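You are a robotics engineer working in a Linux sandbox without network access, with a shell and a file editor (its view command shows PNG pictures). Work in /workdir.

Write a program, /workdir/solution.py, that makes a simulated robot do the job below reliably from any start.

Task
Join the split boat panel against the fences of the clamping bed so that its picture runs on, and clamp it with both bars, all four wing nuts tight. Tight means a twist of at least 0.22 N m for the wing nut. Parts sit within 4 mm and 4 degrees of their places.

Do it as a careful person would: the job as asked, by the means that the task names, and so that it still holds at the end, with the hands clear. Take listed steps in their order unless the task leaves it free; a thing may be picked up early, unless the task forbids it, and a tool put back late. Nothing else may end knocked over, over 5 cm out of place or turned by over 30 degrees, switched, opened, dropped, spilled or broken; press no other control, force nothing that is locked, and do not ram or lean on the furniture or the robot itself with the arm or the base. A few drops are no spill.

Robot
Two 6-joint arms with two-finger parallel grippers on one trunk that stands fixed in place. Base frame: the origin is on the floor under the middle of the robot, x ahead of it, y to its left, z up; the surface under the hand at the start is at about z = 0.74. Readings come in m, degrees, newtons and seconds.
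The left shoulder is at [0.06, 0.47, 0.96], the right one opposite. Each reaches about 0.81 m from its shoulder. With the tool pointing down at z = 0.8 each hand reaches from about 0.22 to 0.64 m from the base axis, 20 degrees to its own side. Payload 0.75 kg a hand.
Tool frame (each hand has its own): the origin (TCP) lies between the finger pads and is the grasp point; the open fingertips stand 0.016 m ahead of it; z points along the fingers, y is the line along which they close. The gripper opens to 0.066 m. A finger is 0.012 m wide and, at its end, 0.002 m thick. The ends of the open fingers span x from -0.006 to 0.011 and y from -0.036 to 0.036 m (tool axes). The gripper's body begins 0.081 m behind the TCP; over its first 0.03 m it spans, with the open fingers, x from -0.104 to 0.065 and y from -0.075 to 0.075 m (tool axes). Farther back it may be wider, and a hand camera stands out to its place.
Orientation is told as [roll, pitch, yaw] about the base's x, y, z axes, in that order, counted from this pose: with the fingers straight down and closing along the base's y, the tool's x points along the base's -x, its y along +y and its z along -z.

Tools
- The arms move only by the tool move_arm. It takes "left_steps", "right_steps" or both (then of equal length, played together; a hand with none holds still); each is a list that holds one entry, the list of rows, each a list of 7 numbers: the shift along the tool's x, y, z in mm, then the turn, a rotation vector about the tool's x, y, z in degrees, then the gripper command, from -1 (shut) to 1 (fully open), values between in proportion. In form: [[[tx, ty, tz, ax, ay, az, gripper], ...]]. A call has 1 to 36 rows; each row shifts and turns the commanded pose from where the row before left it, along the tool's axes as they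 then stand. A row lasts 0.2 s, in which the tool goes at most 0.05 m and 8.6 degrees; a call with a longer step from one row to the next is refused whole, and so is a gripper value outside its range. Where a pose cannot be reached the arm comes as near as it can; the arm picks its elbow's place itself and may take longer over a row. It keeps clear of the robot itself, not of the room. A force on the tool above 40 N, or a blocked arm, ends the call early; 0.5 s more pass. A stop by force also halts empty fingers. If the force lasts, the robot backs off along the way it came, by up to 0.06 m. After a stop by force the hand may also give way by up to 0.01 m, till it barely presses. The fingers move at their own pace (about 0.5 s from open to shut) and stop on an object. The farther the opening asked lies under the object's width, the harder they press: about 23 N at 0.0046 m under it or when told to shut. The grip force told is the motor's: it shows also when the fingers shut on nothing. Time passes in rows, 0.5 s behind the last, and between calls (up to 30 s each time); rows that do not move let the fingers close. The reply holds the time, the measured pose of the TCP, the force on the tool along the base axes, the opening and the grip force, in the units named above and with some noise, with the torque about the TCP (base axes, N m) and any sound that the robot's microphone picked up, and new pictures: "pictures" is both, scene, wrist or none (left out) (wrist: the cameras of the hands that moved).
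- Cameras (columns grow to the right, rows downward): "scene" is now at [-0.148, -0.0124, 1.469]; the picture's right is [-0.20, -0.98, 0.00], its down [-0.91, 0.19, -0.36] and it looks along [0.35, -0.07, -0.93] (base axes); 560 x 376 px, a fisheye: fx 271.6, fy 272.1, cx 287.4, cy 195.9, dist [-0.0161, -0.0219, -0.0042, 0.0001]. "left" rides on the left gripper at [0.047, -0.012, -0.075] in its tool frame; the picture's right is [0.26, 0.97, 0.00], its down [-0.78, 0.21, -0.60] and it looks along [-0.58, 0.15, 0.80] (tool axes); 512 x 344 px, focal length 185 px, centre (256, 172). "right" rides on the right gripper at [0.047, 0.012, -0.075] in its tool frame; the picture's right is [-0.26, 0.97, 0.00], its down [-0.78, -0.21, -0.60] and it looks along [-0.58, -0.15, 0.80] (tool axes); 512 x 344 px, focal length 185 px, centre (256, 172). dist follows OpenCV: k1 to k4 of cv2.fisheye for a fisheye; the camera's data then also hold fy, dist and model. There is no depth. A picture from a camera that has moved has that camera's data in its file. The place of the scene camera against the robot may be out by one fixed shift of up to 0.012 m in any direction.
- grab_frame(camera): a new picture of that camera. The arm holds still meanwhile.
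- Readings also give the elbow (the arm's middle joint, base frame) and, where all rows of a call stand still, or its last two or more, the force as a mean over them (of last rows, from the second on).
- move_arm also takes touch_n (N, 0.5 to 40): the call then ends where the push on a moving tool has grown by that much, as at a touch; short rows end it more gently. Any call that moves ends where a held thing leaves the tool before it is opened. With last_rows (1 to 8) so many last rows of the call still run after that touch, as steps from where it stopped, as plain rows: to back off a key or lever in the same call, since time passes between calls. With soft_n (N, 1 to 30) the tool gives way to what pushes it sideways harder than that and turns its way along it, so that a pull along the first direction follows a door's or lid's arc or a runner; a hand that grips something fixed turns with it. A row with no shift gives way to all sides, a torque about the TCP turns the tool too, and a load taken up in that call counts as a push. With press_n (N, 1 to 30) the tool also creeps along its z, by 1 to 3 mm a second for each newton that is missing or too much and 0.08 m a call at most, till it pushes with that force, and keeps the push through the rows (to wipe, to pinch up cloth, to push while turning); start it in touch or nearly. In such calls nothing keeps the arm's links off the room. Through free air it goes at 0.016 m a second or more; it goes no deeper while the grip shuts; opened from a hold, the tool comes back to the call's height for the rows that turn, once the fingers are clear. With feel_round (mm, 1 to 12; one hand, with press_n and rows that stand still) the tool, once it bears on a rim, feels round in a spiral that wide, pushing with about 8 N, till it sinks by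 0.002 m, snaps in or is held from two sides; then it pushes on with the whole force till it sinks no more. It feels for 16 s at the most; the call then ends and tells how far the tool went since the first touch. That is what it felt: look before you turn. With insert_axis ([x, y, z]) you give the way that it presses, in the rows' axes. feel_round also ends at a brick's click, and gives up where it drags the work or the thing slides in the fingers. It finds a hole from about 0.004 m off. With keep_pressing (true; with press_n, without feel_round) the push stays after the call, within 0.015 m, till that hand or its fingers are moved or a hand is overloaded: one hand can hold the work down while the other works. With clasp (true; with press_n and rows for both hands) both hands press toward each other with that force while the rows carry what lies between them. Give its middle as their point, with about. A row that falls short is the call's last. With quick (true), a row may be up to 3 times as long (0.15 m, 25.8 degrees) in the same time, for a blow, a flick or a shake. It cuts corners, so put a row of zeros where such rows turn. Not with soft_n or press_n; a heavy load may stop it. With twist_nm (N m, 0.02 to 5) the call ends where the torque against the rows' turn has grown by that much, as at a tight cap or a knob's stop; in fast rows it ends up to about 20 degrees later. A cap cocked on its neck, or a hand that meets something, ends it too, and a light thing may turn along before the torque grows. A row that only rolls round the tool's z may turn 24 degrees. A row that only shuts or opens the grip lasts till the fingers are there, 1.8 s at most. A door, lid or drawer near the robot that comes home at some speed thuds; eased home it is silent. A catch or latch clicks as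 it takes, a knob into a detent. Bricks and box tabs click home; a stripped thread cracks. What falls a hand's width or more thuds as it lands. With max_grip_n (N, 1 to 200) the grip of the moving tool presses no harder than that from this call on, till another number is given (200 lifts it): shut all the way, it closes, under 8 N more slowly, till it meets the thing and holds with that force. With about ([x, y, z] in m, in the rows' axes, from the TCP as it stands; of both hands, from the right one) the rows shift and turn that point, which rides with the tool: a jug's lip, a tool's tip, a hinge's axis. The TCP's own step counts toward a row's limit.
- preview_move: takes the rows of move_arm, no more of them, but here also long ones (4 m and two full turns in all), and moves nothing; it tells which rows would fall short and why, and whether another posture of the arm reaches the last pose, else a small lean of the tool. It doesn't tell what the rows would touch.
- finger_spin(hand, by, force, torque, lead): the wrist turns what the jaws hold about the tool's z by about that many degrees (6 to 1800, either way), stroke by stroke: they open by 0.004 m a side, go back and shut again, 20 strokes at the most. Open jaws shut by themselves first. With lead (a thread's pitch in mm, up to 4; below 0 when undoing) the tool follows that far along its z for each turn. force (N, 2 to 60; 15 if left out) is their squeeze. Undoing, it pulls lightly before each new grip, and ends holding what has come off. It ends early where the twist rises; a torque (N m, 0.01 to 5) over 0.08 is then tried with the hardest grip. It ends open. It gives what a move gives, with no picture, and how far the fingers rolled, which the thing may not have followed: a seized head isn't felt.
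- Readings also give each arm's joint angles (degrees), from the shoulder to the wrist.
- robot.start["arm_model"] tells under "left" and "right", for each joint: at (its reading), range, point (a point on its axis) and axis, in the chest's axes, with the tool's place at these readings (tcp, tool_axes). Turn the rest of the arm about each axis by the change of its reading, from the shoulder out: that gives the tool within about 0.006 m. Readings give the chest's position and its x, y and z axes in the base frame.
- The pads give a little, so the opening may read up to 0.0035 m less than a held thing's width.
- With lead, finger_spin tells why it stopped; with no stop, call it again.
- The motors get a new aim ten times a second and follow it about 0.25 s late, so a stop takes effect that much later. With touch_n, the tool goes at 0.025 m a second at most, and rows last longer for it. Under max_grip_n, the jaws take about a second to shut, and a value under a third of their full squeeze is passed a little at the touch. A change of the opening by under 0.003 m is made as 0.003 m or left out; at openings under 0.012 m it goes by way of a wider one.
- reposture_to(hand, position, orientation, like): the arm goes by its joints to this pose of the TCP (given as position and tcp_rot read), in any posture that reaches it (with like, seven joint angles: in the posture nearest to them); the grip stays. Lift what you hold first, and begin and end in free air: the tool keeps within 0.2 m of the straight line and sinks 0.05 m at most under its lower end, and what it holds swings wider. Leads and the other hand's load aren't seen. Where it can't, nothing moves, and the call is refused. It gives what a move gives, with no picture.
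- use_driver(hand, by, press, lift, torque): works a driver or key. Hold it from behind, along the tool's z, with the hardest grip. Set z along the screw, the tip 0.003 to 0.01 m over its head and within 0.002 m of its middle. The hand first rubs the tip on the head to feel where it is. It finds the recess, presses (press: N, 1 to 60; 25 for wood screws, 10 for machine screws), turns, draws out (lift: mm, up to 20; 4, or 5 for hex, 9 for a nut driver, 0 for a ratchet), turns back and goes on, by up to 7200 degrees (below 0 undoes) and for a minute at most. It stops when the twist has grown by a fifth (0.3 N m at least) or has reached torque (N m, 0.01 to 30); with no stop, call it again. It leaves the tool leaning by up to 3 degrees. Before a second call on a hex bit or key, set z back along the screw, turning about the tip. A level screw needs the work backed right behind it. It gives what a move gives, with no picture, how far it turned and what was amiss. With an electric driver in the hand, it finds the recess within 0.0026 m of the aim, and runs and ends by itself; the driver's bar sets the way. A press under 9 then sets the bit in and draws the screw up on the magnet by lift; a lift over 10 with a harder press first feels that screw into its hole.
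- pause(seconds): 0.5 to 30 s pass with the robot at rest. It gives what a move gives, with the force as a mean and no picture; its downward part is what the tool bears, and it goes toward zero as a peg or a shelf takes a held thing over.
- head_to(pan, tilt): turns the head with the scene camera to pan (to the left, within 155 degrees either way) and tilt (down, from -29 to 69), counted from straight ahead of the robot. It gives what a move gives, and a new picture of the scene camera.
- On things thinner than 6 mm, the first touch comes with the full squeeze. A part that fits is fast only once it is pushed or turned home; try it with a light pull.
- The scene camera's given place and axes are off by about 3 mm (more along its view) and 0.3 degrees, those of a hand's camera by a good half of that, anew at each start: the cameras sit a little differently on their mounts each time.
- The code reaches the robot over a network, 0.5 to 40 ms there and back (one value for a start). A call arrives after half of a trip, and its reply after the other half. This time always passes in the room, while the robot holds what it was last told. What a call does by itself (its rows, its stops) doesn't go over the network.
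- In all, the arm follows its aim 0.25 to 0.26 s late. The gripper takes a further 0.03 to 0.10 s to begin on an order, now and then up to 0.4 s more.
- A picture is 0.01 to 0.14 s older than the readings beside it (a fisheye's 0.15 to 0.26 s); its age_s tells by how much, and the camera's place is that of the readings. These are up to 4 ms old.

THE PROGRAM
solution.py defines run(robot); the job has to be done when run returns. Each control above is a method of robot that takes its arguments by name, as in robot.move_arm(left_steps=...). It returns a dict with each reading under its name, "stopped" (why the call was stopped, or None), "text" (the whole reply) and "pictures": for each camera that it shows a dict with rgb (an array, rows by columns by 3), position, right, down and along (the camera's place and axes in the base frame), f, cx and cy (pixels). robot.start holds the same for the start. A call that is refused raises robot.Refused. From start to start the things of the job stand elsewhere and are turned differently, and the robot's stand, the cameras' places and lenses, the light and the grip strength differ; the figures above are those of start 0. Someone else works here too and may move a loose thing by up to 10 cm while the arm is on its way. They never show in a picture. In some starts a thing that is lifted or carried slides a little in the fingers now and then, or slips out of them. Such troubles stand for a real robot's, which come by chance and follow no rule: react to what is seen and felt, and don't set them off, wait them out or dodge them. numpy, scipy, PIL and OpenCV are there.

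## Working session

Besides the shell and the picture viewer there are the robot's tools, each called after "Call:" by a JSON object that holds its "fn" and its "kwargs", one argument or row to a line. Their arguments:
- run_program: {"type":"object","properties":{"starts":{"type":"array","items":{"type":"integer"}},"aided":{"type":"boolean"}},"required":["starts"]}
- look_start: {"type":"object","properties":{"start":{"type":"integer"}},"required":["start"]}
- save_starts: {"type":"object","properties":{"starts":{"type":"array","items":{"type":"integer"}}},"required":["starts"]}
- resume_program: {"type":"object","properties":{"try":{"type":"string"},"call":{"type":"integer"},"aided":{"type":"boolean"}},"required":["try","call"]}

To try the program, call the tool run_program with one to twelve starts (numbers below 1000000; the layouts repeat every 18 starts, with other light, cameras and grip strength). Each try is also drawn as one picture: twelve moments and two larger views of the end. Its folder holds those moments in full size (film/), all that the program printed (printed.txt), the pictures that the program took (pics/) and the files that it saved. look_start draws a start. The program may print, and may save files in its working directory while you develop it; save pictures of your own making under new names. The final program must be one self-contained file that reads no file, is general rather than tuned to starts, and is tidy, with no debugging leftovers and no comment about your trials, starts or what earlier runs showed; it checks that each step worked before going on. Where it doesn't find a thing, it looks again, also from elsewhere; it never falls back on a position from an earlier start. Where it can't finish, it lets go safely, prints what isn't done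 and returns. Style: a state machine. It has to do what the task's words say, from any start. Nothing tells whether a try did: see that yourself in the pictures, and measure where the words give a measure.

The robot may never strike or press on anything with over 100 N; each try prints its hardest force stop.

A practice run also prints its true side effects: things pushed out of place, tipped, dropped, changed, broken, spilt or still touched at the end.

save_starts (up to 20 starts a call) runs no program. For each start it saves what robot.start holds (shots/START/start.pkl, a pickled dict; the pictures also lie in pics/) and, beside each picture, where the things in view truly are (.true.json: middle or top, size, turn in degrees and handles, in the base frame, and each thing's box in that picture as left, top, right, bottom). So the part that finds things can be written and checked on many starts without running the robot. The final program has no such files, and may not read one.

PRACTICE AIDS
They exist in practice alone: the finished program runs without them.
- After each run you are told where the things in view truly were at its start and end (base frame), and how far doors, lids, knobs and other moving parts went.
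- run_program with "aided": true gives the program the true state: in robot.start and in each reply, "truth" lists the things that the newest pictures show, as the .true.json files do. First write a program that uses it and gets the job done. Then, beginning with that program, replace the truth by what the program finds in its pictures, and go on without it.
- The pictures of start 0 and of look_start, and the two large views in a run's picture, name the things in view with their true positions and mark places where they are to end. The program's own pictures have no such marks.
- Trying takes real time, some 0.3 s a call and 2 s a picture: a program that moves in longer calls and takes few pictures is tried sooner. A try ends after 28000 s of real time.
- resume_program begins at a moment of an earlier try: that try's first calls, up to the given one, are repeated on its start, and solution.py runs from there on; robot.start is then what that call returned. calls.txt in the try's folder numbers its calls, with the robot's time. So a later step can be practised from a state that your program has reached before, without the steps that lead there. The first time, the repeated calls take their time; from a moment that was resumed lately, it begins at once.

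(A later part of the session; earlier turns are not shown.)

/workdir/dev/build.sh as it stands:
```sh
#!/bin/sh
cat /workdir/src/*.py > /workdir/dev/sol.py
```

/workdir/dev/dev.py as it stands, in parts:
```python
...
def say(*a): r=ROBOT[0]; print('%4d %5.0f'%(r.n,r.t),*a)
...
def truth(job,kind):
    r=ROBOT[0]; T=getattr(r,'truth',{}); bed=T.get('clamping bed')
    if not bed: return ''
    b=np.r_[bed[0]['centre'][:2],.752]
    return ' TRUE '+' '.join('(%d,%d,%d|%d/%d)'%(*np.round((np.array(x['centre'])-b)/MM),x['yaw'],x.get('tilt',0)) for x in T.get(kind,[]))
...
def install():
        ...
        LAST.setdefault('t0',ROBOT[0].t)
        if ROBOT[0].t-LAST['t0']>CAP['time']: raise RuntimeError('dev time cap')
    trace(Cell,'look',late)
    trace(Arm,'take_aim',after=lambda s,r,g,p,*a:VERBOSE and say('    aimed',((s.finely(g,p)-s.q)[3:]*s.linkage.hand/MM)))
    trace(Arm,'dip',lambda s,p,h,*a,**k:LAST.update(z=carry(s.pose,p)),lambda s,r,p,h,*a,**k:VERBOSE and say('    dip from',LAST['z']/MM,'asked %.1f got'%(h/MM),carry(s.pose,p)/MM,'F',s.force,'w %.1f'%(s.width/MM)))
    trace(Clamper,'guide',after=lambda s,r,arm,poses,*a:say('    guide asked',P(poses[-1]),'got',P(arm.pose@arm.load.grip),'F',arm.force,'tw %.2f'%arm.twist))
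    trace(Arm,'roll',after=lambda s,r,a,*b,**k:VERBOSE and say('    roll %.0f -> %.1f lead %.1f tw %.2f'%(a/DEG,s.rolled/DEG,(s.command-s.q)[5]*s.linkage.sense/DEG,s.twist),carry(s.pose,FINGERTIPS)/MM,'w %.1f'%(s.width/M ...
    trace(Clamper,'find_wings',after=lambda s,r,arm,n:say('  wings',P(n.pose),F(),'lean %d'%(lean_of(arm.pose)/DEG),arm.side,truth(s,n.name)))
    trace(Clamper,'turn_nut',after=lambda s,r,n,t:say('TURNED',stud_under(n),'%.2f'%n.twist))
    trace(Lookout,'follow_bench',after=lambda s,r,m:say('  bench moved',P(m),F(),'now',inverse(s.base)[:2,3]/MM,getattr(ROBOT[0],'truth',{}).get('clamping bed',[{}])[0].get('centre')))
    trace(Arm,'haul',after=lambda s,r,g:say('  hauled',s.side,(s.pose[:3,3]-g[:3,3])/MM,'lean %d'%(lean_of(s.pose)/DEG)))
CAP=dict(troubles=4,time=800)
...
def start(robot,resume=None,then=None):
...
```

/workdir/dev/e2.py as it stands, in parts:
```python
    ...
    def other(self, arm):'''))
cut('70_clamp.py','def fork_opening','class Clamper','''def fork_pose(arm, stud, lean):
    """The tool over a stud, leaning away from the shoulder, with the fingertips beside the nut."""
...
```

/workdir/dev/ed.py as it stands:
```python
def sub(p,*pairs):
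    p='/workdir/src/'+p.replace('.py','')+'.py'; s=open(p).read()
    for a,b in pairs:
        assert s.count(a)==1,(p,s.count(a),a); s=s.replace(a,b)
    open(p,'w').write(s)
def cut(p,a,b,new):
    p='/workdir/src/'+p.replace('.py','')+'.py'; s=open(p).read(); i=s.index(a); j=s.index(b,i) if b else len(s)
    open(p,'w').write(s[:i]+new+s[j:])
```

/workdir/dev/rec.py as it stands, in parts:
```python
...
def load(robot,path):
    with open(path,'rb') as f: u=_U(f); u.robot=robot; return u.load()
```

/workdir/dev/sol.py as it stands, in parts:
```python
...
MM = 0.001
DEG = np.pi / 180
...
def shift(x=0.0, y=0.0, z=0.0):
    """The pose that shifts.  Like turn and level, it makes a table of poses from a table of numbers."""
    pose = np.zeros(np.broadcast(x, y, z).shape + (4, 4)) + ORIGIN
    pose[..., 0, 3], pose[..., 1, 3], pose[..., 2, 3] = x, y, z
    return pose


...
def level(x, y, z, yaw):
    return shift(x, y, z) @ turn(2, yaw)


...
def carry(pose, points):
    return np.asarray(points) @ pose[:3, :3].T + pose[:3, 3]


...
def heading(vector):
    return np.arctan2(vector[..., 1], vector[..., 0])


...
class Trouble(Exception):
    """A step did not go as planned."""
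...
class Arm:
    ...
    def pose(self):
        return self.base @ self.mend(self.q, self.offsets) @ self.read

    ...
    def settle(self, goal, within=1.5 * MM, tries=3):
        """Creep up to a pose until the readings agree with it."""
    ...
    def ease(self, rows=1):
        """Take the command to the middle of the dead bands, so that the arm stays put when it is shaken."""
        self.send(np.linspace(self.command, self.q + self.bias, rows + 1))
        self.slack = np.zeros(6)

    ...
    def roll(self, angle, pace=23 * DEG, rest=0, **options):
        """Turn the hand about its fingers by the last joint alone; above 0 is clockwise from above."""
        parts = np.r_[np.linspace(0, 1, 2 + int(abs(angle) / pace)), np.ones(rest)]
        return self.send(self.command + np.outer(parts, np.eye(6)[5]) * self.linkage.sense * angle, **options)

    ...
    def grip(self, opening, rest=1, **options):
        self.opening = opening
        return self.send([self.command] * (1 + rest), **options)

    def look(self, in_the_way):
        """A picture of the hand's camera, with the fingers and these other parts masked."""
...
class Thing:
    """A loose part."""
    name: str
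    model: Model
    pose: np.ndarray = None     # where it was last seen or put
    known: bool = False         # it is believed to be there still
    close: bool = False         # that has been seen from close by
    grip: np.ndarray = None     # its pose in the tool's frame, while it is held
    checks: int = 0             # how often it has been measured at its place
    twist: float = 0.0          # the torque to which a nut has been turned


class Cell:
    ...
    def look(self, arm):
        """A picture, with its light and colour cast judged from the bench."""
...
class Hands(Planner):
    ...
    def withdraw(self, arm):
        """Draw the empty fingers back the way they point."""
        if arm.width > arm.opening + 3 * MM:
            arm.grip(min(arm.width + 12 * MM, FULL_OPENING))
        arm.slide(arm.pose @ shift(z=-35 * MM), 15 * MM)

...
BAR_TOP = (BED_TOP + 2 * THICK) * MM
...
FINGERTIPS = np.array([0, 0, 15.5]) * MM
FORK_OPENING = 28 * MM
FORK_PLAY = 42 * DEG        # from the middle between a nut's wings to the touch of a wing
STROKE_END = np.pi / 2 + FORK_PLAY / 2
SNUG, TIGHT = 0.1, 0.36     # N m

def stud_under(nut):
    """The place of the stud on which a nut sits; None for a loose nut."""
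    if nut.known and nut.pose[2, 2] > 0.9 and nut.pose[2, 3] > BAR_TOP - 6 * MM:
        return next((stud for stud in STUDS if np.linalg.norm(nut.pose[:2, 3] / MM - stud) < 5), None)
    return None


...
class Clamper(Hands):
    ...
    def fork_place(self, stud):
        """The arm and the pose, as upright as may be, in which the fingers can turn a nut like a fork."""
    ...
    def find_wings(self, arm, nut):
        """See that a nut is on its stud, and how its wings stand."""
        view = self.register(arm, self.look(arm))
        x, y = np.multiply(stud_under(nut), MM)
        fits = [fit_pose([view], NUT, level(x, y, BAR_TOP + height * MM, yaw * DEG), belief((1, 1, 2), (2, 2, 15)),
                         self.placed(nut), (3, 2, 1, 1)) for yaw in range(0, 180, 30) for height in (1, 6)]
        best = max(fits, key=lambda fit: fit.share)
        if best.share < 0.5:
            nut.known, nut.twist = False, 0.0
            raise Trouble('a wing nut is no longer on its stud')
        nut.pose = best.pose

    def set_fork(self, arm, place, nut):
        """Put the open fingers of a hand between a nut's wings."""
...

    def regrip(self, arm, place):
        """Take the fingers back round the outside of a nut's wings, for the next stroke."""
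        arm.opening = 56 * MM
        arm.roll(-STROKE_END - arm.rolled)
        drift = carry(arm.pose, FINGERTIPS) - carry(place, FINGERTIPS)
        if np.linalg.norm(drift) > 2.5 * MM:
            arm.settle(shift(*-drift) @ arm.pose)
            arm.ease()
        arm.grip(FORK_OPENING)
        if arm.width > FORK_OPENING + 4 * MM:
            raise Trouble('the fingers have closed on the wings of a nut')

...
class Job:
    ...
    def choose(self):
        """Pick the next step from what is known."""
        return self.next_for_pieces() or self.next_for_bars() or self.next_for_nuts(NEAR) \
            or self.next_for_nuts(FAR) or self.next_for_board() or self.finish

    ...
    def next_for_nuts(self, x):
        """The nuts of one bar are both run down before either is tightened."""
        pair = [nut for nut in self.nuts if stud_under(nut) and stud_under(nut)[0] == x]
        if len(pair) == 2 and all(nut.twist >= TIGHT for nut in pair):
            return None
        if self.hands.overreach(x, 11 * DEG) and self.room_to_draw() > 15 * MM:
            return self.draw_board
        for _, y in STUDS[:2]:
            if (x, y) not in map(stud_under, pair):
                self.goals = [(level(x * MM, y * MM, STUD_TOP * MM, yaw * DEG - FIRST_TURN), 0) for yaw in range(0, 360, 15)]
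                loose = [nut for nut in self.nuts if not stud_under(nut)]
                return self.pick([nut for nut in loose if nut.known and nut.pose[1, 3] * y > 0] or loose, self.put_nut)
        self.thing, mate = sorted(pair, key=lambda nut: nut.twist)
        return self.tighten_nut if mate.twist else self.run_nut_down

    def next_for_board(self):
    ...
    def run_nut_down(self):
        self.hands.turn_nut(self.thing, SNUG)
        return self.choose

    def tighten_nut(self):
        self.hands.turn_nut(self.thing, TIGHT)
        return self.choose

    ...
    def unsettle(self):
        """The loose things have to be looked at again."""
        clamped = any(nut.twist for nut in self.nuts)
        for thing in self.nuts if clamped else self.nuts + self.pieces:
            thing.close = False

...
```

```bash
cd /workdir; cat runs/029_start41/out.txt | cut -c1-160 | head -150
```

```text
 410   668   register [ 0.23  0.56  0.44  0.06  0.01 -0.04] s0.70 n180
 410   668   wings (-55.0,115.4,67.4|1.8/0.4) s0.54 n68 lean 6 right  TRUE (-150,1,12|3/0) (-55,115,79|1/0) (-55,-115,79|-14/0)
 412   670     settle [-0.31 -0.08 -0.95] 0.5
 415   673     settle [-0.06  0.55  2.05] 0.1
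 417   676     roll 251 -> 109.8 lead 0.8 tw 0.01 [-56.05 115.11  70.56] w 27.5
 418   679     roll -221 -> -109.6 lead -0.5 tw -0.02 [-55.64 115.21  69.97] w 55.4
 420   683     roll 221 -> 109.9 lead 0.7 tw 0.07 [-53.74 113.81  71.43] w 27.8
 421   685     roll -221 -> -109.3 lead -1.0 tw -0.02 [-53.87 114.34  72.03] w 55.7
 423   689     roll 221 -> 110.2 lead 0.3 tw 0.07 [-53.96 113.88  72.01] w 27.8
 424   691     roll -221 -> -109.6 lead -1.2 tw -0.01 [-53.75 114.53  71.84] w 55.9
 426   695     roll 221 -> 109.9 lead 0.7 tw 0.03 [-54.9  114.31  70.59] w 28.1
 427   697     roll -221 -> -109.6 lead -0.6 tw -0.03 [-54.37 114.41  70.22] w 56.2
 429   701     roll 221 -> 110.0 lead 0.6 tw 0.03 [-53.55 113.59  71.51] w 28.3
 430   703     roll -221 -> -109.4 lead -1.0 tw -0.03 [-55.   114.2   70.69] w 56.3
 432   707     roll 221 -> 109.9 lead 0.6 tw 0.06 [-54.46 113.88  70.81] w 28.6
 433   709     roll -221 -> -109.3 lead -1.0 tw 0.01 [-54.58 114.42  70.41] w 55.4
 435   713     roll 221 -> 110.4 lead -0.0 tw 0.04 [-53.95 113.47  71.41] w 27.7
 436   715     roll -221 -> -109.7 lead -1.3 tw -0.02 [-54.37 113.89  70.6 ] w 55.7
 438   719     roll 221 -> 109.7 lead 0.8 tw 0.04 [-55.2  114.29  68.98] w 27.8
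 439   722     roll -221 -> -109.7 lead -0.5 tw -0.04 [-53.74 114.84  73.75] w 55.9
 442   724     settle [-0.73 -0.38 -3.48] 0.4
 445   729     roll 220 -> 110.5 lead 0.1 tw 0.07 [-53.19 113.56  68.95] w 28.0
 446   732     roll -221 -> -110.5 lead -0.4 tw 0.00 [-54.13 114.93  69.25] w 56.0
 448   739     roll 222 -> 110.7 lead 0.1 tw 0.09 [-53.93 113.43  69.7 ] w 28.2
 449   742     roll -222 -> -109.8 lead -1.1 tw -0.04 [-54.32 115.    68.75] w 56.2
 451   753     roll 221 -> 110.6 lead -0.2 tw 0.06 [-54.85 113.96  69.  ] w 28.7
 452   755     roll -222 -> -110.2 lead -1.0 tw -0.02 [-53.91 115.03  70.27] w 55.7
 454   766     roll 222 -> 110.2 lead 0.3 tw 0.07 [-53.17 113.88  69.87] w 28.2
 455   769     roll -221 -> -109.8 lead -0.9 tw -0.01 [-54.44 114.81  69.64] w 56.2
   # 457 stopped in row 26 (right hand): the torque grew by the amount asked; the commanded pose is now the measured one ['stopped in row 26 (right hand): the t
 457   779     roll 222 -> 83.6 lead 0.0 tw 0.02 [-54.03 113.84  68.91] w 28.3
 458   780     roll 3 -> 85.5 lead 1.1 tw 0.17 [-53.81 114.07  69.04] w 28.6
 459   780     roll -42 -> 45.1 lead -0.5 tw -0.03 [-53.99 114.08  67.46] w 28.2
 460   782 TURNED (-55, 115) 0.14
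 462   787   register [ 0.19 -0.08 -0.41  0.03 -0.05  0.03] s0.84 n230
 462   787   wings (-54.7,-114.8,67.4|-14.7/0.3) s0.91 n115 lean 0 right  TRUE (-150,1,12|3/0) (-55,115,71|-170/0) (-55,-115,79|-14/0)
 464   789     settle [-0.57  0.31 -1.13] 0.5
 465   790     settle [0.27 1.16 0.55] 0.4
 467   795     roll 254 -> 109.9 lead 1.7 tw 0.10 [ -54.59 -116.31   70.14] w 28.2
 468   798     roll -221 -> -109.4 lead 0.0 tw -0.00 [ -55.33 -115.81   70.01] w 56.2
   # 470 stopped in row 9 (right hand): the torque grew by the amount asked; the commanded pose is now the measured one ['stopped in row 9 (right hand): the tor
 470   803     roll 221 -> 70.0 lead 0.0 tw -0.02 [ -54.69 -116.53   70.23] w 25.8
 471   804     roll 3 -> 72.3 lead 0.7 tw 0.03 [ -54.58 -116.63   70.24] w 28.8
 472   804     roll 3 -> 75.5 lead 0.6 tw 0.08 [ -54.68 -116.42   70.24] w 28.8
 473   805     roll 3 -> 78.2 lead 0.8 tw 0.06 [ -54.67 -116.42   70.25] w 28.9
 474   807     roll 3 -> 81.2 lead 0.9 tw 0.08 [ -54.79 -116.63   70.24] w 27.4
 475   808     roll 3 -> 83.7 lead 1.3 tw 0.10 [ -54.57 -116.72   70.15] w 27.8
 476   809     roll 3 -> 86.7 lead 1.3 tw 0.15 [ -54.58 -116.84   70.24] w 27.7
 477   810     roll 3 -> 89.8 lead 1.3 tw 0.14 [ -54.67 -116.83   70.25] w 27.7
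 478   810     roll 3 -> 93.0 lead 1.1 tw 0.11 [ -54.69 -116.95   70.13] w 27.8
 479   811     roll 3 -> 95.9 lead 1.1 tw 0.14 [ -54.79 -117.05   70.23] w 27.7
 480   812     roll 3 -> 99.0 lead 1.0 tw 0.12 [ -54.69 -117.26   69.93] w 27.8
 481   813     roll 3 -> 102.2 lead 0.8 tw 0.09 [ -54.79 -117.36   70.03] w 27.8
 482   814     roll 3 -> 104.8 lead 1.3 tw 0.19 [ -54.7  -117.37   70.02] w 28.0
 483   815     roll 3 -> 107.6 lead 1.4 tw 0.21 [ -54.68 -117.46   69.94] w 28.2
 484   816     roll 3 -> 110.7 lead 1.3 tw 0.16 [ -54.69 -117.58   69.92] w 28.4
 485   817     roll 3 -> 113.6 lead 1.5 tw 0.20 [ -54.8  -117.37   69.92] w 28.1
   # 486 stopped in row 1 (right hand): the held thing left the tool; the commanded pose is now the measured one ['stopped in row 1 (right hand): the held thing
 486   818     roll 3 -> 115.5 lead 0.0 tw 0.04 [ -55.01 -117.58   69.91] w 27.8
 487   819     roll 3 -> 117.8 lead 0.6 tw 0.09 [ -55.02 -117.58   69.9 ] w 27.8
 488   820     roll 3 -> 120.8 lead 0.7 tw 0.11 [ -55.12 -117.58   69.9 ] w 27.8
 489   821     roll 3 -> 123.5 lead 1.0 tw 0.11 [ -55.23 -117.69   69.89] w 27.8
 490   822     roll 3 -> 126.5 lead 0.9 tw 0.18 [ -55.23 -117.69   69.89] w 27.8
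 491   823     roll 3 -> 129.6 lead 0.9 tw 0.17 [ -55.34 -117.59   69.79] w 28.0
 492   824     roll 3 -> 132.7 lead 0.8 tw 0.15 [ -55.32 -117.59   69.8 ] w 28.0
 493   824     roll 3 -> 135.5 lead 0.9 tw 0.19 [ -55.42 -117.59   69.8 ] w 28.0
 494   825     roll 3 -> 138.5 lead 1.0 tw 0.14 [ -55.54 -117.5    69.69] w 27.8
 495   826     roll 3 -> 141.5 lead 0.9 tw 0.20 [ -55.54 -117.49   69.68] w 28.0
 496   827     roll 3 -> 144.3 lead 1.2 tw 0.21 [ -55.62 -117.59   69.7 ] w 28.0
 497   828     roll 3 -> 147.5 lead 0.9 tw 0.24 [ -55.85 -117.5    69.68] w 28.1
 498   829     roll 3 -> 150.6 lead 0.9 tw 0.17 [ -55.96 -117.4    69.77] w 28.0
 499   830     roll 3 -> 153.7 lead 0.7 tw 0.14 [ -56.06 -117.29   69.78] w 27.8
 500   833     roll -265 -> -109.7 lead -0.5 tw -0.01 [ -55.31 -116.64   69.82] w 55.9
   # 502 stopped in row 7 (right hand): the torque grew by the amount asked; the commanded pose is now the measured one ['stopped in row 7 (right hand): the tor
 502   836     roll 221 -> 14.3 lead 0.0 tw -0.04 [ -55.53 -117.07   70.  ] w 27.8
 503   837     roll 3 -> 16.8 lead 0.5 tw 0.06 [ -55.53 -116.87   70.  ] w 27.8
 504   838     roll 3 -> 19.9 lead 0.4 tw -0.01 [ -54.87 -116.53   69.95] w 27.8
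 505   839     roll 3 -> 22.4 lead 0.9 tw 0.05 [ -54.98 -116.53   69.94] w 27.8
 506   840     roll 3 -> 25.3 lead 1.1 tw 0.12 [ -55.09 -116.64   69.93] w 28.4
 507   840     roll 3 -> 28.1 lead 1.2 tw 0.16 [ -55.3  -116.64   69.92] w 28.8
 508   841     roll 3 -> 31.0 lead 1.3 tw 0.21 [ -55.52 -116.75   69.91] w 28.8
 509   842     roll 3 -> 34.0 lead 1.3 tw 0.15 [ -55.52 -116.75   69.91] w 28.7
 510   843     roll 3 -> 36.8 lead 1.5 tw 0.22 [ -55.62 -116.76   69.91] w 28.8
 511   844     roll 3 -> 40.1 lead 1.2 tw 0.26 [ -55.73 -116.76   69.9 ] w 28.8
 512   845     roll 3 -> 43.2 lead 1.1 tw 0.13 [ -55.84 -116.77   69.89] w 28.8
 513   846     roll 3 -> 46.3 lead 1.0 tw 0.15 [ -55.81 -116.75   69.81] w 28.8
 514   847     roll 3 -> 48.9 lead 1.4 tw 0.19 [ -55.64 -116.66   69.7 ] w 28.7
 515   848     roll 3 -> 52.3 lead 1.1 tw 0.15 [ -55.63 -116.67   69.6 ] w 28.7
 516   849     roll 3 -> 55.4 lead 0.9 tw 0.15 [ -55.72 -116.56   69.61] w 28.7
 517   850     roll 3 -> 58.4 lead 0.9 tw 0.17 [ -55.83 -116.56   69.6 ] w 28.8
 518   851     roll 3 -> 61.5 lead 0.8 tw 0.12 [ -55.84 -116.57   69.59] w 28.8
 519   852     roll 3 -> 64.6 lead 0.7 tw 0.18 [ -55.94 -116.47   69.59] w 28.8
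 520   852     roll 3 -> 67.5 lead 0.8 tw 0.20 [ -55.93 -116.46   69.5 ] w 28.8
 521   853     roll 3 -> 70.2 lead 1.1 tw 0.22 [ -55.93 -116.36   69.5 ] w 28.8
 522   854     roll 3 -> 73.0 lead 1.3 tw 0.23 [ -56.05 -116.36   69.49] w 28.8
 523   855     roll 3 -> 76.0 lead 1.3 tw 0.24 [ -56.15 -116.27   69.48] w 28.8
 524   856     roll 3 -> 79.3 lead 1.0 tw 0.24 [ -56.14 -116.16   69.49] w 28.8
 525   857     roll 3 -> 82.4 lead 0.9 tw 0.17 [ -56.13 -116.15   69.5 ] w 28.9
 526   858     roll 3 -> 85.3 lead 1.1 tw 0.21 [ -56.46 -115.85   69.68] w 28.9
 527   859     roll 3 -> 88.3 lead 1.0 tw 0.16 [ -56.45 -115.85   69.69] w 28.8
 528   860     roll 3 -> 91.5 lead 0.8 tw 0.20 [ -56.55 -115.74   69.69] w 28.8
 529   861     roll 3 -> 94.5 lead 0.8 tw 0.14 [ -56.55 -115.74   69.69] w 28.9
 530   862     roll 3 -> 97.5 lead 0.9 tw 0.21 [ -56.55 -115.64   69.69] w 28.8
 531   863     roll 3 -> 100.5 lead 0.8 tw 0.20 [ -56.66 -115.54   69.68] w 28.8
 532   864     roll 3 -> 103.2 lead 1.1 tw 0.21 [ -56.67 -115.54   69.68] w 28.8
 533   864     roll 3 -> 106.2 lead 1.1 tw 0.17 [ -56.65 -115.43   69.69] w 28.8
 534   865     roll 3 -> 109.2 lead 1.1 tw 0.28 [ -56.67 -115.34   69.68] w 28.8
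 535   866     roll 3 -> 112.0 lead 1.3 tw 0.30 [ -56.75 -115.33   69.39] w 28.8
 536   867     roll 3 -> 114.9 lead 1.4 tw 0.27 [ -56.77 -115.34   69.38] w 28.8
 537   868     roll 3 -> 118.3 lead 1.0 tw 0.20 [ -56.77 -115.23   69.38] w 28.8
 538   869     roll 3 -> 121.5 lead 0.9 tw 0.20 [ -56.76 -115.12   69.39] w 28.8
 539   870     roll 3 -> 124.2 lead 1.2 tw 0.17 [ -56.75 -115.01   69.39] w 28.8
 540   871     roll 3 -> 127.2 lead 1.1 tw 0.17 [ -56.76 -115.02   69.39] w 28.8
 541   872     roll 3 -> 130.5 lead 0.9 tw 0.20 [ -56.75 -114.91   69.4 ] w 28.8
 542   873     roll 3 -> 133.2 lead 1.1 tw 0.20 [ -56.65 -114.8    69.4 ] w 28.8
 543   874     roll 3 -> 136.2 lead 1.1 tw 0.18 [ -56.65 -114.69   69.7 ] w 28.8
 544   875     roll 3 -> 139.2 lead 1.1 tw 0.20 [ -56.66 -114.71   69.69] w 28.8
 545   876     roll 3 -> 142.1 lead 1.2 tw 0.22 [ -56.66 -114.6    69.69] w 28.8
 546   876     roll 3 -> 144.9 lead 1.4 tw 0.31 [ -56.63 -114.48   69.72] w 28.8
 547   877     roll 3 -> 147.5 lead 1.8 tw 0.35 [ -56.54 -114.38   69.71] w 28.8
 548   878     roll 3 -> 151.0 lead 1.4 tw 0.27 [ -56.54 -114.38   69.71] w 28.8
 549   879     roll 3 -> 154.0 lead 1.3 tw 0.22 [ -56.55 -114.28   69.7 ] w 28.8
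 550   882     roll -265 -> -109.3 lead -0.4 tw 0.02 [ -56.04 -116.77   69.59] w 55.8
   # 552 stopped in row 6 (right hand): the torque grew by the amount asked; the commanded pose is now the measured one ['stopped in row 6 (right hand): the tor
 552   885     roll 221 -> -17.9 lead 0.0 tw 0.04 [ -55.31 -116.44   70.32] w 27.8
 553   886     roll 3 -> -15.4 lead 0.5 tw 0.05 [ -54.35 -116.63   70.26] w 27.8
 554   887     roll 3 -> -12.4 lead 0.5 tw 0.05 [ -54.45 -116.42   70.26] w 27.8
 555   888     roll 3 -> -9.5 lead 0.6 tw 0.09 [ -54.47 -116.23   70.35] w 27.8
 556   889     roll 3 -> -6.4 lead 0.5 tw 0.04 [ -54.67 -116.21   70.35] w 27.8
 557   890     roll 3 -> -3.2 lead 0.3 tw 0.02 [ -53.94 -115.9    70.18] w 27.8
 558   890     roll 3 -> -0.7 lead 0.8 tw 0.16 [ -54.24 -115.68   70.18] w 28.1
 559   891     roll 3 -> 1.9 lead 1.2 tw 0.24 [ -54.56 -116.23   70.45] w 28.8
 560   892     roll 3 -> 4.4 lead 1.7 tw 0.29 [ -54.67 -116.23   70.45] w 28.8
 561   893     roll 3 -> 7.6 lead 1.5 tw 0.31 [ -54.67 -116.33   70.45] w 28.8
 562   894     roll 3 -> 11.1 lead 1.0 tw 0.16 [ -54.67 -116.44   70.45] w 28.8
 563   895     roll 3 -> 14.0 lead 1.1 tw 0.17 [ -54.68 -116.45   70.34] w 28.7
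 564   896     roll 3 -> 16.9 lead 1.3 tw 0.19 [ -54.66 -116.44   70.35] w 28.6
 565   897     roll 3 -> 20.2 lead 0.9 tw 0.13 [ -54.78 -116.55   70.34] w 28.6
 566   898     roll 3 -> 22.9 lead 1.2 tw 0.16 [ -54.76 -116.54   70.35] w 28.6
 567   899     roll 3 -> 26.0 lead 1.1 tw 0.16 [ -54.78 -116.66   70.33] w 28.6
 568   900     roll 3 -> 29.1 lead 1.0 tw 0.17 [ -54.88 -116.66   70.44] w 28.6
 569   901     roll 3 -> 32.1 lead 1.0 tw 0.16 [ -54.88 -116.66   70.33] w 28.6
 570   902     roll 3 -> 34.7 lead 1.4 tw 0.28 [ -54.98 -116.77   70.33] w 28.6
 571   902     roll 3 -> 37.6 lead 1.5 tw 0.30 [ -54.97 -116.76   70.34] w 28.6
 572   903     roll 3 -> 40.6 lead 1.5 tw 0.25 [ -54.98 -116.77   70.33] w 28.6
 573   904     roll 3 -> 43.7 lead 1.4 tw 0.29 [ -54.99 -116.78   70.32] w 28.6
 574   905     roll 3 -> 47.2 lead 0.9 tw 0.13 [ -55.09 -116.76   70.33] w 28.6
 575   906     roll 3 -> 50.3 lead 0.8 tw 0.16 [ -55.08 -116.77   70.33] w 28.6
 576   907     roll 3 -> 53.2 lead 0.9 tw 0.17 [ -55.29 -116.87   70.33] w 28.6
 577   908     roll 3 -> 56.2 lead 0.9 tw 0.10 [ -55.3  -116.77   70.22] w 28.6
```

```bash
cd /workdir; cat runs/029_start41/out.txt | cut -c1-200 | tail -n +151 | grep -v 'roll 3 \|settle\|roll -2\|roll 2[25]\|# ' ; echo; grep 'roll 3 \|TURNED\|roll 2[25]' runs/029_start41/out.txt | awk '/TURNED/{print "\n"$0;next} $4==3{printf "%s ",$10;next} {printf "|%s:%s ",$6,$10}'
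```

```text
 596   926     roll -42 -> 74.1 lead 0.0 tw 0.06 [ -55.38 -116.33   69.84] w 27.8
 597   927 TURNED (-55, -115) 0.41
 599   934   register [ 0.19 -0.56  0.51  0.09 -0.06 -0.19] s0.69 n186
 599   934   wings (-54.3,115.1,61.4|9.7/0.9) s0.46 n51 lean 5 right  TRUE (-150,2,12|3/0) (-54,116,71|-170/1) (-55,-115,77|-35/0)
 608   944     roll -42 -> -132.3 lead -0.8 tw -0.01 [-56.64 118.44  69.87] w 27.8
 609   945 TURNED (-55, 115) 0.37
 611   949   track clamping bar (-56.8,0.1,50.8|-90.4/1.6) s0.83 n150  TRUE (-56,0,52|90/1) (56,1,50|90/0)
 624   964   hauled right [-0.96  1.78 -0.19] lean 1
 624   964   bench moved (-106.6,3.6,-0.2|0.8/0.3) s0.83 n150 now [ 424.35 -136.33] [0.523, -0.145, 0.786]
 628   968   bench moved (-0.3,-0.3,0.2|-0.5/0.1) s0.49 n179 now [ 424.02 -136.63] [0.416, -0.141, 0.786]
 628   968 plan wing nut (-150.5,2.0,0.6|2.3/0.7) 5.3 r w18 10>10 (55.0,115.0,69.0|75.0/0.0)
 632   974 identify win(-149.3,2.6,1.0|2.4/0.9)
 632   974 plan wing nut (-149.3,2.6,1.0|2.4/0.9) 5.3 r w18 10>10 (55.0,115.0,69.0|75.0/0.0)
 632   974 plan wing nut (-149.3,2.6,1.0|2.4/0.9) 5.3 r w18 10>10 (55.0,115.0,69.0|75.0/0.0)
 634   978   track wing nut (-149.6,2.8,1.8|2.8/0.6) s0.84 n112  TRUE (-148,1,12|3/0) (-56,115,71|-170/1) (-54,-115,77|-34/0)
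 640   987   register [-1.07  0.52 -0.63  0.14  0.01 -0.03] s0.65 n146
 640   987   grip change [ 0.26 -0.21  0.22  0.8   0.48  1.19] s0.80 n102 w 17.2 (51.7,114.3,84.6|74.6/1.1)  TRUE (51,115,95|76/1) (-56,115,71|-170/1) (-54,-115,77|-34/0)
 644   990   register [-0.16 -0.14 -0.24  0.   -0.04 -0.02] s0.67 n142
 644   990   grip change [ 0.25  0.05 -0.23  0.12  0.1   0.06] s0.80 n102 w 17.2 (55.5,115.1,73.6|74.9/0.1)  TRUE (55,116,84|76/0) (-56,115,71|-170/1) (-54,-115,77|-34/0)
 648   994     aimed [-0.52  0.11  0.55]
 649   995     dip from [ 55.84 116.62  76.14] asked 63.0 got [ 55.33 114.86  69.46] F [1.8 0.9 3.1] w 17.2
 650   998     guide asked (55.3,114.9,66.5|15.2/0.5) got (55.1,115.0,69.3|15.2/0.6) F [-15.1 -18.   -0.7] tw 0.02
 651   999     dip from [ 55.15 115.02  69.29] asked 76.3 got [ 55.02 114.7   69.47] F [  6.4   5.7 -10.7] w 17.2
 652  1000     dip from [ 55.02 114.7   69.47] asked 69.3 got [ 55.02 114.7   69.47] F [  7.    5.3 -10.2] w 17.2
 652  1000   let go (55.0,114.7,69.5|14.8/0.6)
 654  1002 plan wing nut (100.9,-384.7,9.3|-147.5/82.8) 10.3 r w42 23>35 (0.0,-330.0,3.8|90.0/24.0) ; r w18 0>0 (55.0,-115.0,69.0|-135.0/0.0)
 658  1010 identify win(105.8,-383.2,9.9|-151.4/88.6)
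 658  1010 plan wing nut (105.8,-383.2,9.9|-151.4/88.6) 10.5 r w42 28>35 (0.0,-330.0,3.8|90.0/24.0) ; r w18 0>0 (55.0,-115.0,69.0|-135.0/0.0)
 658  1010 plan wing nut (105.8,-383.2,9.9|-151.4/88.6) 10.5 r w42 28>35 (0.0,-330.0,3.8|90.0/24.0) ; r w18 0>0 (55.0,-115.0,69.0|-135.0/0.0)
 660  1014   track wing nut (107.0,-383.5,10.1|-151.3/90.1) s0.82 n104  TRUE (54,115,79|17/0) (113,-392,9|29/90) (-56,115,71|-170/1) (-54,-115,77|-34/0)
 666  1024   register [ 0.43 -0.11  0.89 -0.01 -0.11  0.21] s0.71 n87
 666  1024   grip change [-0.11  0.53  0.14 -0.13  1.2  -0.01] s0.80 n102 w 40.8 (1.3,-330.1,39.5|90.4/23.7)  TRUE (54,115,79|17/0) (-1,-330,50|-90/25) (-56,115,71|-169/1) (-54,-115,77|-34/0)
 669  1027   let go (-1.2,-330.3,4.4|89.7/23.6)
 671  1030 plan wing nut (-1.2,-330.3,0.0|90.0/0.0) 4.3 r w18 0>0 (55.0,-115.0,69.0|-135.0/0.0)
 675  1035 identify win(2.2,-330.0,0.9|89.7/0.2)
 675  1035 plan wing nut (2.2,-330.0,0.9|89.7/0.2) 4.3 r w18 0>0 (55.0,-115.0,69.0|-135.0/0.0)
 675  1035 plan wing nut (2.2,-330.0,0.9|89.7/0.2) 4.3 r w18 0>0 (55.0,-115.0,69.0|-135.0/0.0)
 677  1040   track wing nut (2.9,-329.8,1.9|89.4/0.4) s0.90 n124  TRUE (54,115,79|17/0) (3,-330,12|-90/0) (-56,115,71|-169/1) (-54,-115,77|-34/0)
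 683  1049   register [ 1.34 -0.    0.19  0.03 -0.1   0.  ] s0.80 n200
 683  1049   grip change [-0.28  0.23  0.3   0.07  0.16  0.03] s0.74 n95 w 17.2 (55.5,-119.4,91.0|-136.4/1.4)  TRUE (54,115,79|17/0) (58,-119,102|44/1) (-56,115,71|-169/1) (-54,-115,77|-34/0)
 685  1050   register [-0.15 -0.26 -0.1   0.04  0.08  0.05] s0.82 n205
 685  1050   grip change [ 0.31  0.08 -0.13  0.08  0.33  0.14] s0.78 n100 w 17.2 (55.2,-114.1,76.4|-135.1/0.2)  TRUE (54,115,79|17/0) (58,-114,87|45/1) (-56,115,71|-169/1) (-54,-115,77|-34/0)
 689  1054     aimed [-0.84 -0.16 -0.02]
 690  1056     dip from [  56.01 -113.56   74.94] asked 63.0 got [  53.75 -115.03   68.9 ] F [-6.8 -2.7  8.2] w 17.2
 691  1058     guide asked (53.8,-115.0,65.9|165.0/0.7) got (54.0,-114.7,68.0|165.7/0.7) F [7.3 3.4 0. ] tw 0.05
 692  1060     dip from [  54.01 -114.73   68.03] asked 75.0 got [  53.97 -114.8    67.95] F [13.1  7.  -5.2] w 17.2
 693  1061     dip from [  53.97 -114.8    67.95] asked 68.0 got [  53.97 -114.8    67.95] F [12.9  7.  -6.5] w 17.2
 693  1061   let go (54.0,-114.8,67.9|165.1/0.6)
 697  1069   register [-0.89 -0.17  1.36  0.04 -0.08 -0.07] s0.53 n252
 697  1069   wings (55.3,115.1,66.9|16.0/0.2) s0.46 n58 lean 7 right  TRUE (54,115,79|17/0) (-56,114,71|-169/1) (-54,-116,77|-34/0)
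 704  1079     roll 265 -> 110.1 lead 0.8 tw 0.07 [ 58.56 113.83  72.85] w 27.5
 750  1184     roll -42 -> -86.8 lead -0.5 tw 0.00 [ 56.23 118.29  73.41] w 28.2
 751  1185 TURNED (55, 115) 0.13
 753  1187   register [ 0.54 -0.25 -0.12 -0.12 -0.3  -0.01] s0.58 n355
 753  1187   wings (55.5,-115.1,66.9|165.1/0.6) s0.88 n112 lean 0 right  TRUE (54,115,72|-37/0) (56,-115,79|-14/0) (-56,115,71|-169/1) (-54,-115,77|-34/0)
 856  1322     roll -42 -> 94.0 lead -0.4 tw 0.01 [  55.88 -114.94   70.35] w 27.8
 857  1323 TURNED (55, -115) 0.39
 859  1330   register [0.75 0.94 0.82 0.11 0.09 0.06] s0.55 n285
 859  1330   wings (55.6,115.3,61.5|143.2/0.2) s0.81 n102 lean 5 right  TRUE (54,116,72|-36/0) (-56,115,71|-169/1) (-54,-115,77|-34/0)
 866  1339     roll 213 -> -49.4 lead 0.0 tw -0.00 [ 55.27 116.9   66.29] w 28.3
 868  1342     roll -42 -> -87.8 lead -0.6 tw -0.02 [ 55.57 116.15  64.97] w 27.8
 869  1343 TURNED (55, 115) 0.62
 871  1345   track clamping bar (-57.0,0.1,50.8|-89.9/1.5) s0.82 n146  TRUE (-56,-1,52|90/1) (55,1,50|90/0)
 882  1358   hauled right [ 1.12 -4.49 -1.76] lean 1
 882  1358   bench moved (103.8,-8.2,-1.8|-1.7/0.4) s0.82 n146 now [ 528.19 -142.7 ] [0.416, -0.142, 0.786]
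 886  1362   bench moved (-0.1,-1.8,0.2|-0.6/0.4) s0.74 n239 now [ 528.06 -144.45] [0.52, -0.15, 0.786]
 887  1365 END
real 1951 cpu 17

|109.8:0.01 |109.9:0.07 |110.2:0.07 |109.9:0.03 |110.0:0.03 |109.9:0.06 |110.4:0.04 |109.7:0.04 |110.5:0.07 |110.7:0.09 |110.6:0.06 |110.2:0.07 |83.6:0.02 0.17 
 460   782 TURNED (-55, 115) 0.14
|109.9:0.10 |70.0:-0.02 0.03 0.08 0.06 0.08 0.10 0.15 0.14 0.11 0.14 0.12 0.09 0.19 0.21 0.16 0.20 0.04 0.09 0.11 0.11 0.18 0.17 0.15 0.19 0.14 0.20 0.21 0.24 0.17 0.14 |14.3:-0.04 0.06 -0.01 0.05 0.12 0.16 0.21 0.15 0.22 0.26 0.13 0.15 0.19 0.15 0.15 0.17 0.12 0.18 0.20 0.22 0.23 0.24 0.24 0.17 0.21 0.16 0.20 0.14 0.21 0.20 0.21 0.17 0.28 0.30 0.27 0.20 0.20 0.17 0.17 0.20 0.20 0.18 0.20 0.22 0.31 0.35 0.27 0.22 |-17.9:0.04 0.05 0.05 0.09 0.04 0.02 0.16 0.24 0.29 0.31 0.16 0.17 0.19 0.13 0.16 0.16 0.17 0.16 0.28 0.30 0.25 0.29 0.13 0.16 0.17 0.10 0.15 0.17 0.17 0.17 0.25 0.28 0.29 0.27 0.17 0.24 0.16 0.19 0.22 0.17 0.17 0.18 0.27 0.37 
 597   927 TURNED (-55, -115) 0.41
|-94.1:0.05 0.38 
 609   945 TURNED (-55, 115) 0.37
|110.4:0.07 |110.0:-0.02 |109.9:0.06 |110.3:0.05 |110.5:0.09 |109.7:0.05 |109.6:0.06 |110.0:0.03 |110.5:0.04 |110.4:0.05 |110.0:0.15 |-54.3:-0.03 0.07 0.07 0.14 
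 751  1185 TURNED (55, 115) 0.13
|110.1:0.10 |110.5:0.02 |109.8:0.04 |110.6:0.03 |110.4:0.08 |110.1:0.07 |109.7:0.14 |110.1:0.17 |97.8:-0.00 0.03 0.05 0.03 0.13 0.09 0.13 0.12 0.15 0.15 0.12 0.15 0.14 0.14 0.17 0.20 0.18 0.17 0.18 0.18 |-17.4:0.00 0.08 0.15 0.17 0.18 0.21 0.19 0.22 0.20 0.23 0.18 0.21 0.18 0.26 0.17 0.17 0.25 0.20 0.17 0.20 0.26 0.20 0.20 0.26 0.20 0.25 0.26 0.25 0.24 0.27 0.21 0.19 0.22 0.27 0.28 0.22 0.33 0.29 0.30 0.29 0.29 0.30 0.31 0.31 0.29 0.31 0.27 0.27 0.32 0.31 0.31 0.36 
 857  1323 TURNED (55, -115) 0.39
0.60 
 869  1343 TURNED (55, 115) 0.62
```

View /workdir/runs/029_start41/film.png

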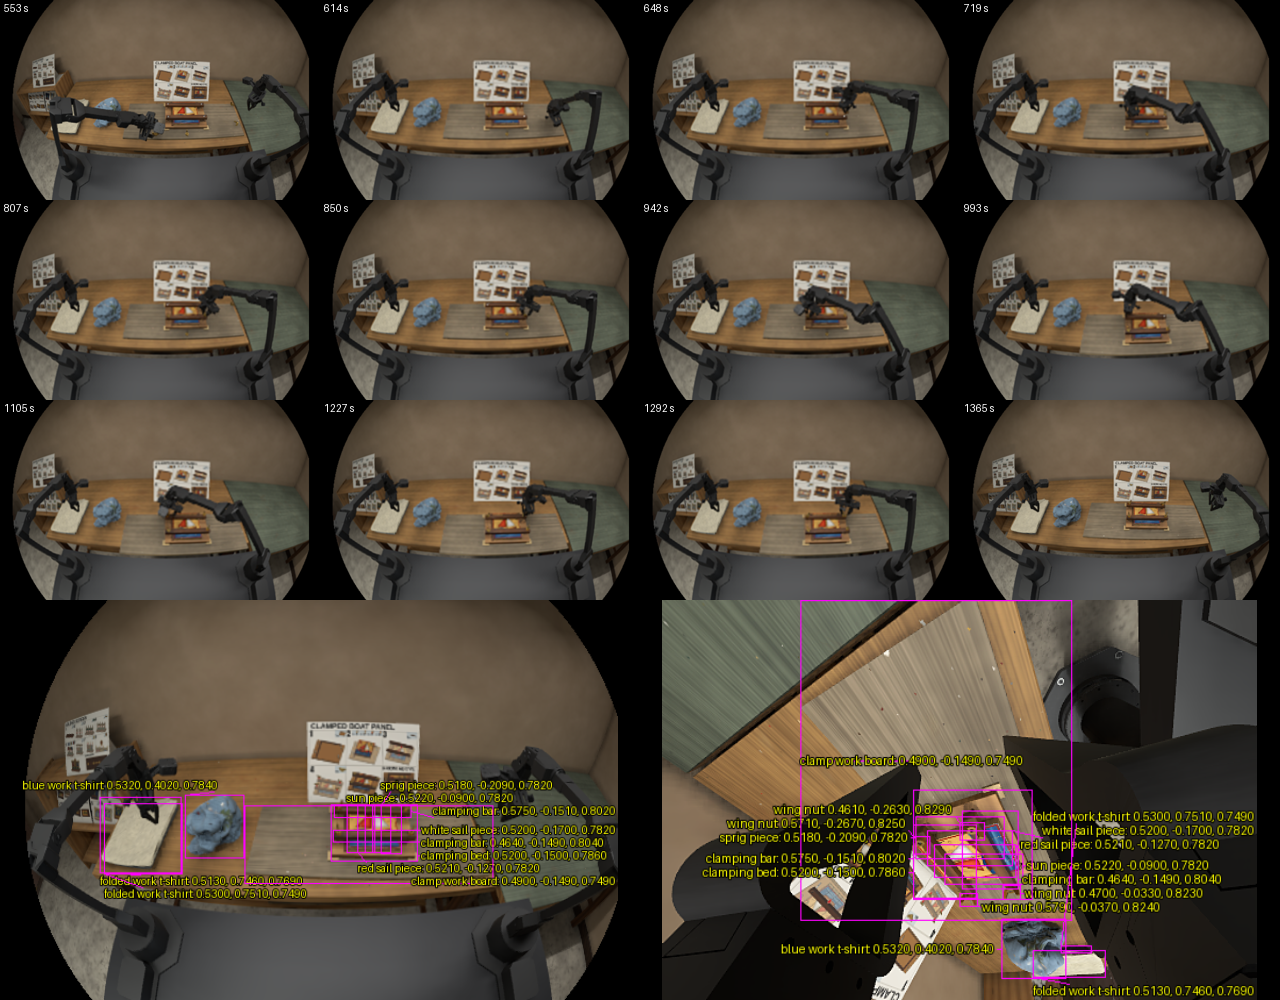

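```bash
cd /workdir/dev; cat > e.py <<'EOF'
from ed import *
sub('70_clamp',("SNUG, TIGHT = 0.1, 0.36     # N m","""SNUG, TIGHT = 0.18, 0.36    # N m
FREE_STROKES, MOST_STROKES = 10, 20     # half turns of a nut from the top of its stud"""))
cut('70_clamp',"    def regrip(self, arm, place):",None,'''    def centre_fork(self, arm, place):
        drift = carry(arm.pose, FINGERTIPS) - carry(place, FINGERTIPS)
        if np.linalg.norm(drift) > 3 * MM:
            arm.settle(shift(*-drift) @ arm.pose, 2 * MM)
            arm.ease()

    def regrip(self, arm, place, way):
        """After a stroke (way 1: clockwise), take the fingers back round the outside of the wings."""
        arm.opening = 56 * MM
        arm.roll(-way * (np.pi + FORK_PLAY))
        self.centre_fork(arm, place)
        arm.grip(FORK_OPENING)
        if arm.width > FORK_OPENING + 4 * MM:
            raise Trouble('the fingers have closed on the wings of a nut')

    def stroke(self, arm, place, pace):
        """Turn a nut clockwise as far as the wrist goes; whether it has come tight."""
        if not arm.roll(STROKE_END - arm.rolled, pace, twist_nm=SNUG)['stopped']:
            return False
        self.centre_fork(arm, place)
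        twists = [0.0]
        while min(twists[-2:]) < TIGHT and twists[-1] < 1.5 * TIGHT:
            if arm.rolled > STROKE_END + 20 * DEG or len(twists) > 100:
                return False
            arm.roll((2 if twists[-1] > SNUG else 4) * DEG, rest=1)
            twists.append(arm.twist)
        if carry(arm.pose, FINGERTIPS)[2] < BAR_TOP + 4 * MM:
            raise Trouble('the fingers have sunk onto the bar')
        return True

    def turn_nut(self, nut, slack=0.0):
        """Turn a nut down stroke by stroke till it is tight, and then back by the angle `slack`."""
        if not (found := self.fork_place(stud_under(nut))):
            raise Trouble('neither arm can turn a wing nut')
        arm, place = found
        self.set_fork(arm, place, nut)
        while not self.stroke(arm, place, (23 if nut.strokes < FREE_STROKES else 6) * DEG):
            nut.strokes += 1
            if nut.strokes % MOST_STROKES == 0:
                raise Trouble('a wing nut does not come tight')
            self.regrip(arm, place, 1)
        nut.seated, nut.tight = True, not slack
        arm.roll(-FORK_PLAY)
        while slack > 0:
            sweep = np.clip(arm.rolled + STROKE_END - FORK_PLAY, 0, slack)
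            arm.roll(-FORK_PLAY - sweep, 16 * DEG)
            slack -= sweep
            self.regrip(arm, place, -1) if slack > 0 else arm.roll(FORK_PLAY)
        nut.pose = level(*nut.pose[:2, 3], BAR_TOP, heading(arm.pose[:3, 1]) + np.pi / 2)
        self.withdraw(arm)

''')
sub('70_clamp',("nut.known, nut.twist = False, 0.0","nut.known = nut.seated = nut.tight = False"))
sub('50_cell',("    twist: float = 0.0          # the torque to which a nut has been turned\n","""    strokes: int = 0            # how often a nut has been given half a turn
    seated: bool = False        # a nut has been turned down to its bar
    tight: bool = False
"""))
sub('90_job',('''        """The nuts of one bar are both run down before either is tightened."""
''',''),("all(nut.twist >= TIGHT for nut in pair)","all(nut.tight for nut in pair)"),
("""        self.thing, mate = sorted(pair, key=lambda nut: nut.twist)
        return self.tighten_nut if mate.twist else self.run_nut_down
""","""        self.thing, mate = sorted(pair, key=lambda nut: (nut.seated, nut.tight))
        return self.tighten_nut if mate.seated else self.run_nut_down
"""),
("""        self.hands.turn_nut(self.thing, SNUG)
""","""        \"\"\"A bar's first nut levers its other end up, so it is turned back till the bar lies flat again.\"\"\"
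        self.hands.turn_nut(self.thing, slack=320 * DEG)
"""),("self.hands.turn_nut(self.thing, TIGHT)","self.hands.turn_nut(self.thing)"),
("any(nut.twist for nut in self.nuts)","any(nut.tight for nut in self.nuts)"))
EOF
python3 e.py && sh build.sh
sed -i "s/after=lambda s,r,n,t:say('TURNED',stud_under(n),'%.2f'%n.twist))/after=lambda s,r,n,**k:say('TURNED',stud_under(n),n.strokes))/" dev.py
python3 - <<'EOF'
import pickle
_,log,_=pickle.load(open('/workdir/runs/029_start41/log.pkl','rb'))
for n,name,kw,r in log[::-1]:
    t=r.get('truth')
    if t and name=='grab_frame':
        t=t['things'] if isinstance(t,dict) else t
        print([x for x in t if x['name']=='wing nut'][:2]); break
EOF
cd ..; cat > solution.py <<'EOF'
import sys; sys.path.insert(0,'/workdir/dev')
import dev
from dev import *
def then(job):
    h=job.hands
    for _ in range(3): job.choose()()
    pair=[n for n in job.nuts if stud_under(n)]
    for nut in sorted(pair,key=lambda n:n.pose[1,3]):
        arm,place=h.fork_place(stud_under(nut)); h.set_fork(arm,place,nut)
        arm.roll(30*DEG)
        for k in range(40):
            arm.roll(2*DEG,rest=1)
            if arm.twist>(0.6 if nut.pose[1,3]<0 else 1.6): break
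        arm.roll(-FORK_PLAY); arm.grip(.05); h.withdraw(arm); h.look(arm); say(truth(h,'wing nut'),truth(h,'clamping bar'))
def run(robot):
    dev.CAP.update(troubles=2,time=800)
    dev.start(robot,resume=('028_start41',408),then=then)
EOF
cat > dev/tw.sh <<'EOF'
grep ' roll \|TURNED' $1 | awk '/TURNED/{print "\n"$0;next} ($4>0&&$4<5){printf "%s ",$10;next} ($4>0){printf "|%s:%s ",$6,$10; next} {printf "<%s ",$6}'; echo
EOF
```

```text
[{'name': 'wing nut', 'centre': [0.579, -0.037, 0.824], 'size': [0.042, 0.018, 0.024], 'yaw': -39.0, 'tilt': 0, 'foot_top_z': [0.812, 0.836]}, {'name': 'wing nut', 'centre': [0.47, -0.033, 0.823], 'size': [0.042, 0.018, 0.024], 'yaw': -172.0, 'tilt': 1, 'foot_top_z': [0.811, 0.835]}]
```

Call:
{"fn": "resume_program", "kwargs": {
  "try": "028_start41",
  "call": 408,
  "aided": true
}}

```text
start 41: the program ran to its end; ended at 1007 s after 223 calls; force stops 0; side effects: none; picture: runs/030_start41/film.png
truly, at the start (base frame, m): sun piece middle [0.528, -0.433, 0.762], turned -90.0 degrees; red sail piece middle [0.528, 0.066, 0.762], turned -90.0 degrees; white sail piece middle [0.528, -0.35, 0.762], turned -90.0 degrees; sprig piece middle [0.528, 0.152, 0.762], turned -90.0 degrees; clamping bar middle [0.368, 0.015, 0.762], turned -90.0 degrees; clamping bar middle [0.368, -0.305, 0.762], turned -90.0 degrees; wing nut middle [0.592, 0.239, 0.761], turned -5.0 degrees; wing nut middle [0.393, 0.198, 0.761], turned 128.0 degrees; wing nut middle [0.44, -0.506, 0.761], turned -177.0 degrees; clamping bed middle [0.523, -0.145, 0.786], turned -90.0 degrees; clamp work board middle [0.493, -0.145, 0.749], turned -90.0 degrees; blue work t-shirt middle [0.532, 0.402, 0.784], its own corners (two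 of the hem, then the upper outer ends) [[0.626, 0.41, 0.744], [0.522, 0.383, 0.742], [0.613, 0.531, 0.752], [0.601, 0.343, 0.741]], the middle of its top edge [0.422, 0.434, 0.744], 12% lying open
truly, at the end (base frame, m): sun piece middle [0.524, -0.084, 0.782], turned -90.0 degrees; red sail piece middle [0.524, -0.121, 0.782], turned -90.0 degrees; white sail piece middle [0.523, -0.164, 0.782], turned -90.0 degrees; sprig piece middle [0.523, -0.203, 0.782], turned -90.0 degrees; clamping bar middle [0.468, -0.145, 0.802], turned 90.0 degrees; clamping bar middle [0.579, -0.145, 0.802], turned 90.0 degrees; wing nut middle [0.373, -0.142, 0.764], turned 3.0 degrees; wing nut middle [0.469, -0.029, 0.824], turned 43.0 degrees; clamping bed middle [0.523, -0.145, 0.786], turned -90.0 degrees; clamp work board middle [0.494, -0.145, 0.749], turned -90.0 degrees; blue work t-shirt middle [0.532, 0.402, 0.784], its own corners (two of the hem, then the upper outer ends) [[0.626, 0.41, 0.744], [0.522, 0.383, 0.742], [0.613, 0.531, 0.752], [0.601, 0.343, 0.741]], the middle of its top edge [0.422, 0.434, 0.744], 12% lying open; clamp leaflet middle [0.774, -0.136, 0.873], turned -90.0 degrees; folded work t-shirt middle [0.513, 0.746, 0.769], turned -89.0 degrees; folded work t-shirt middle [0.53, 0.751, 0.749], turned -91.0 degrees
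```

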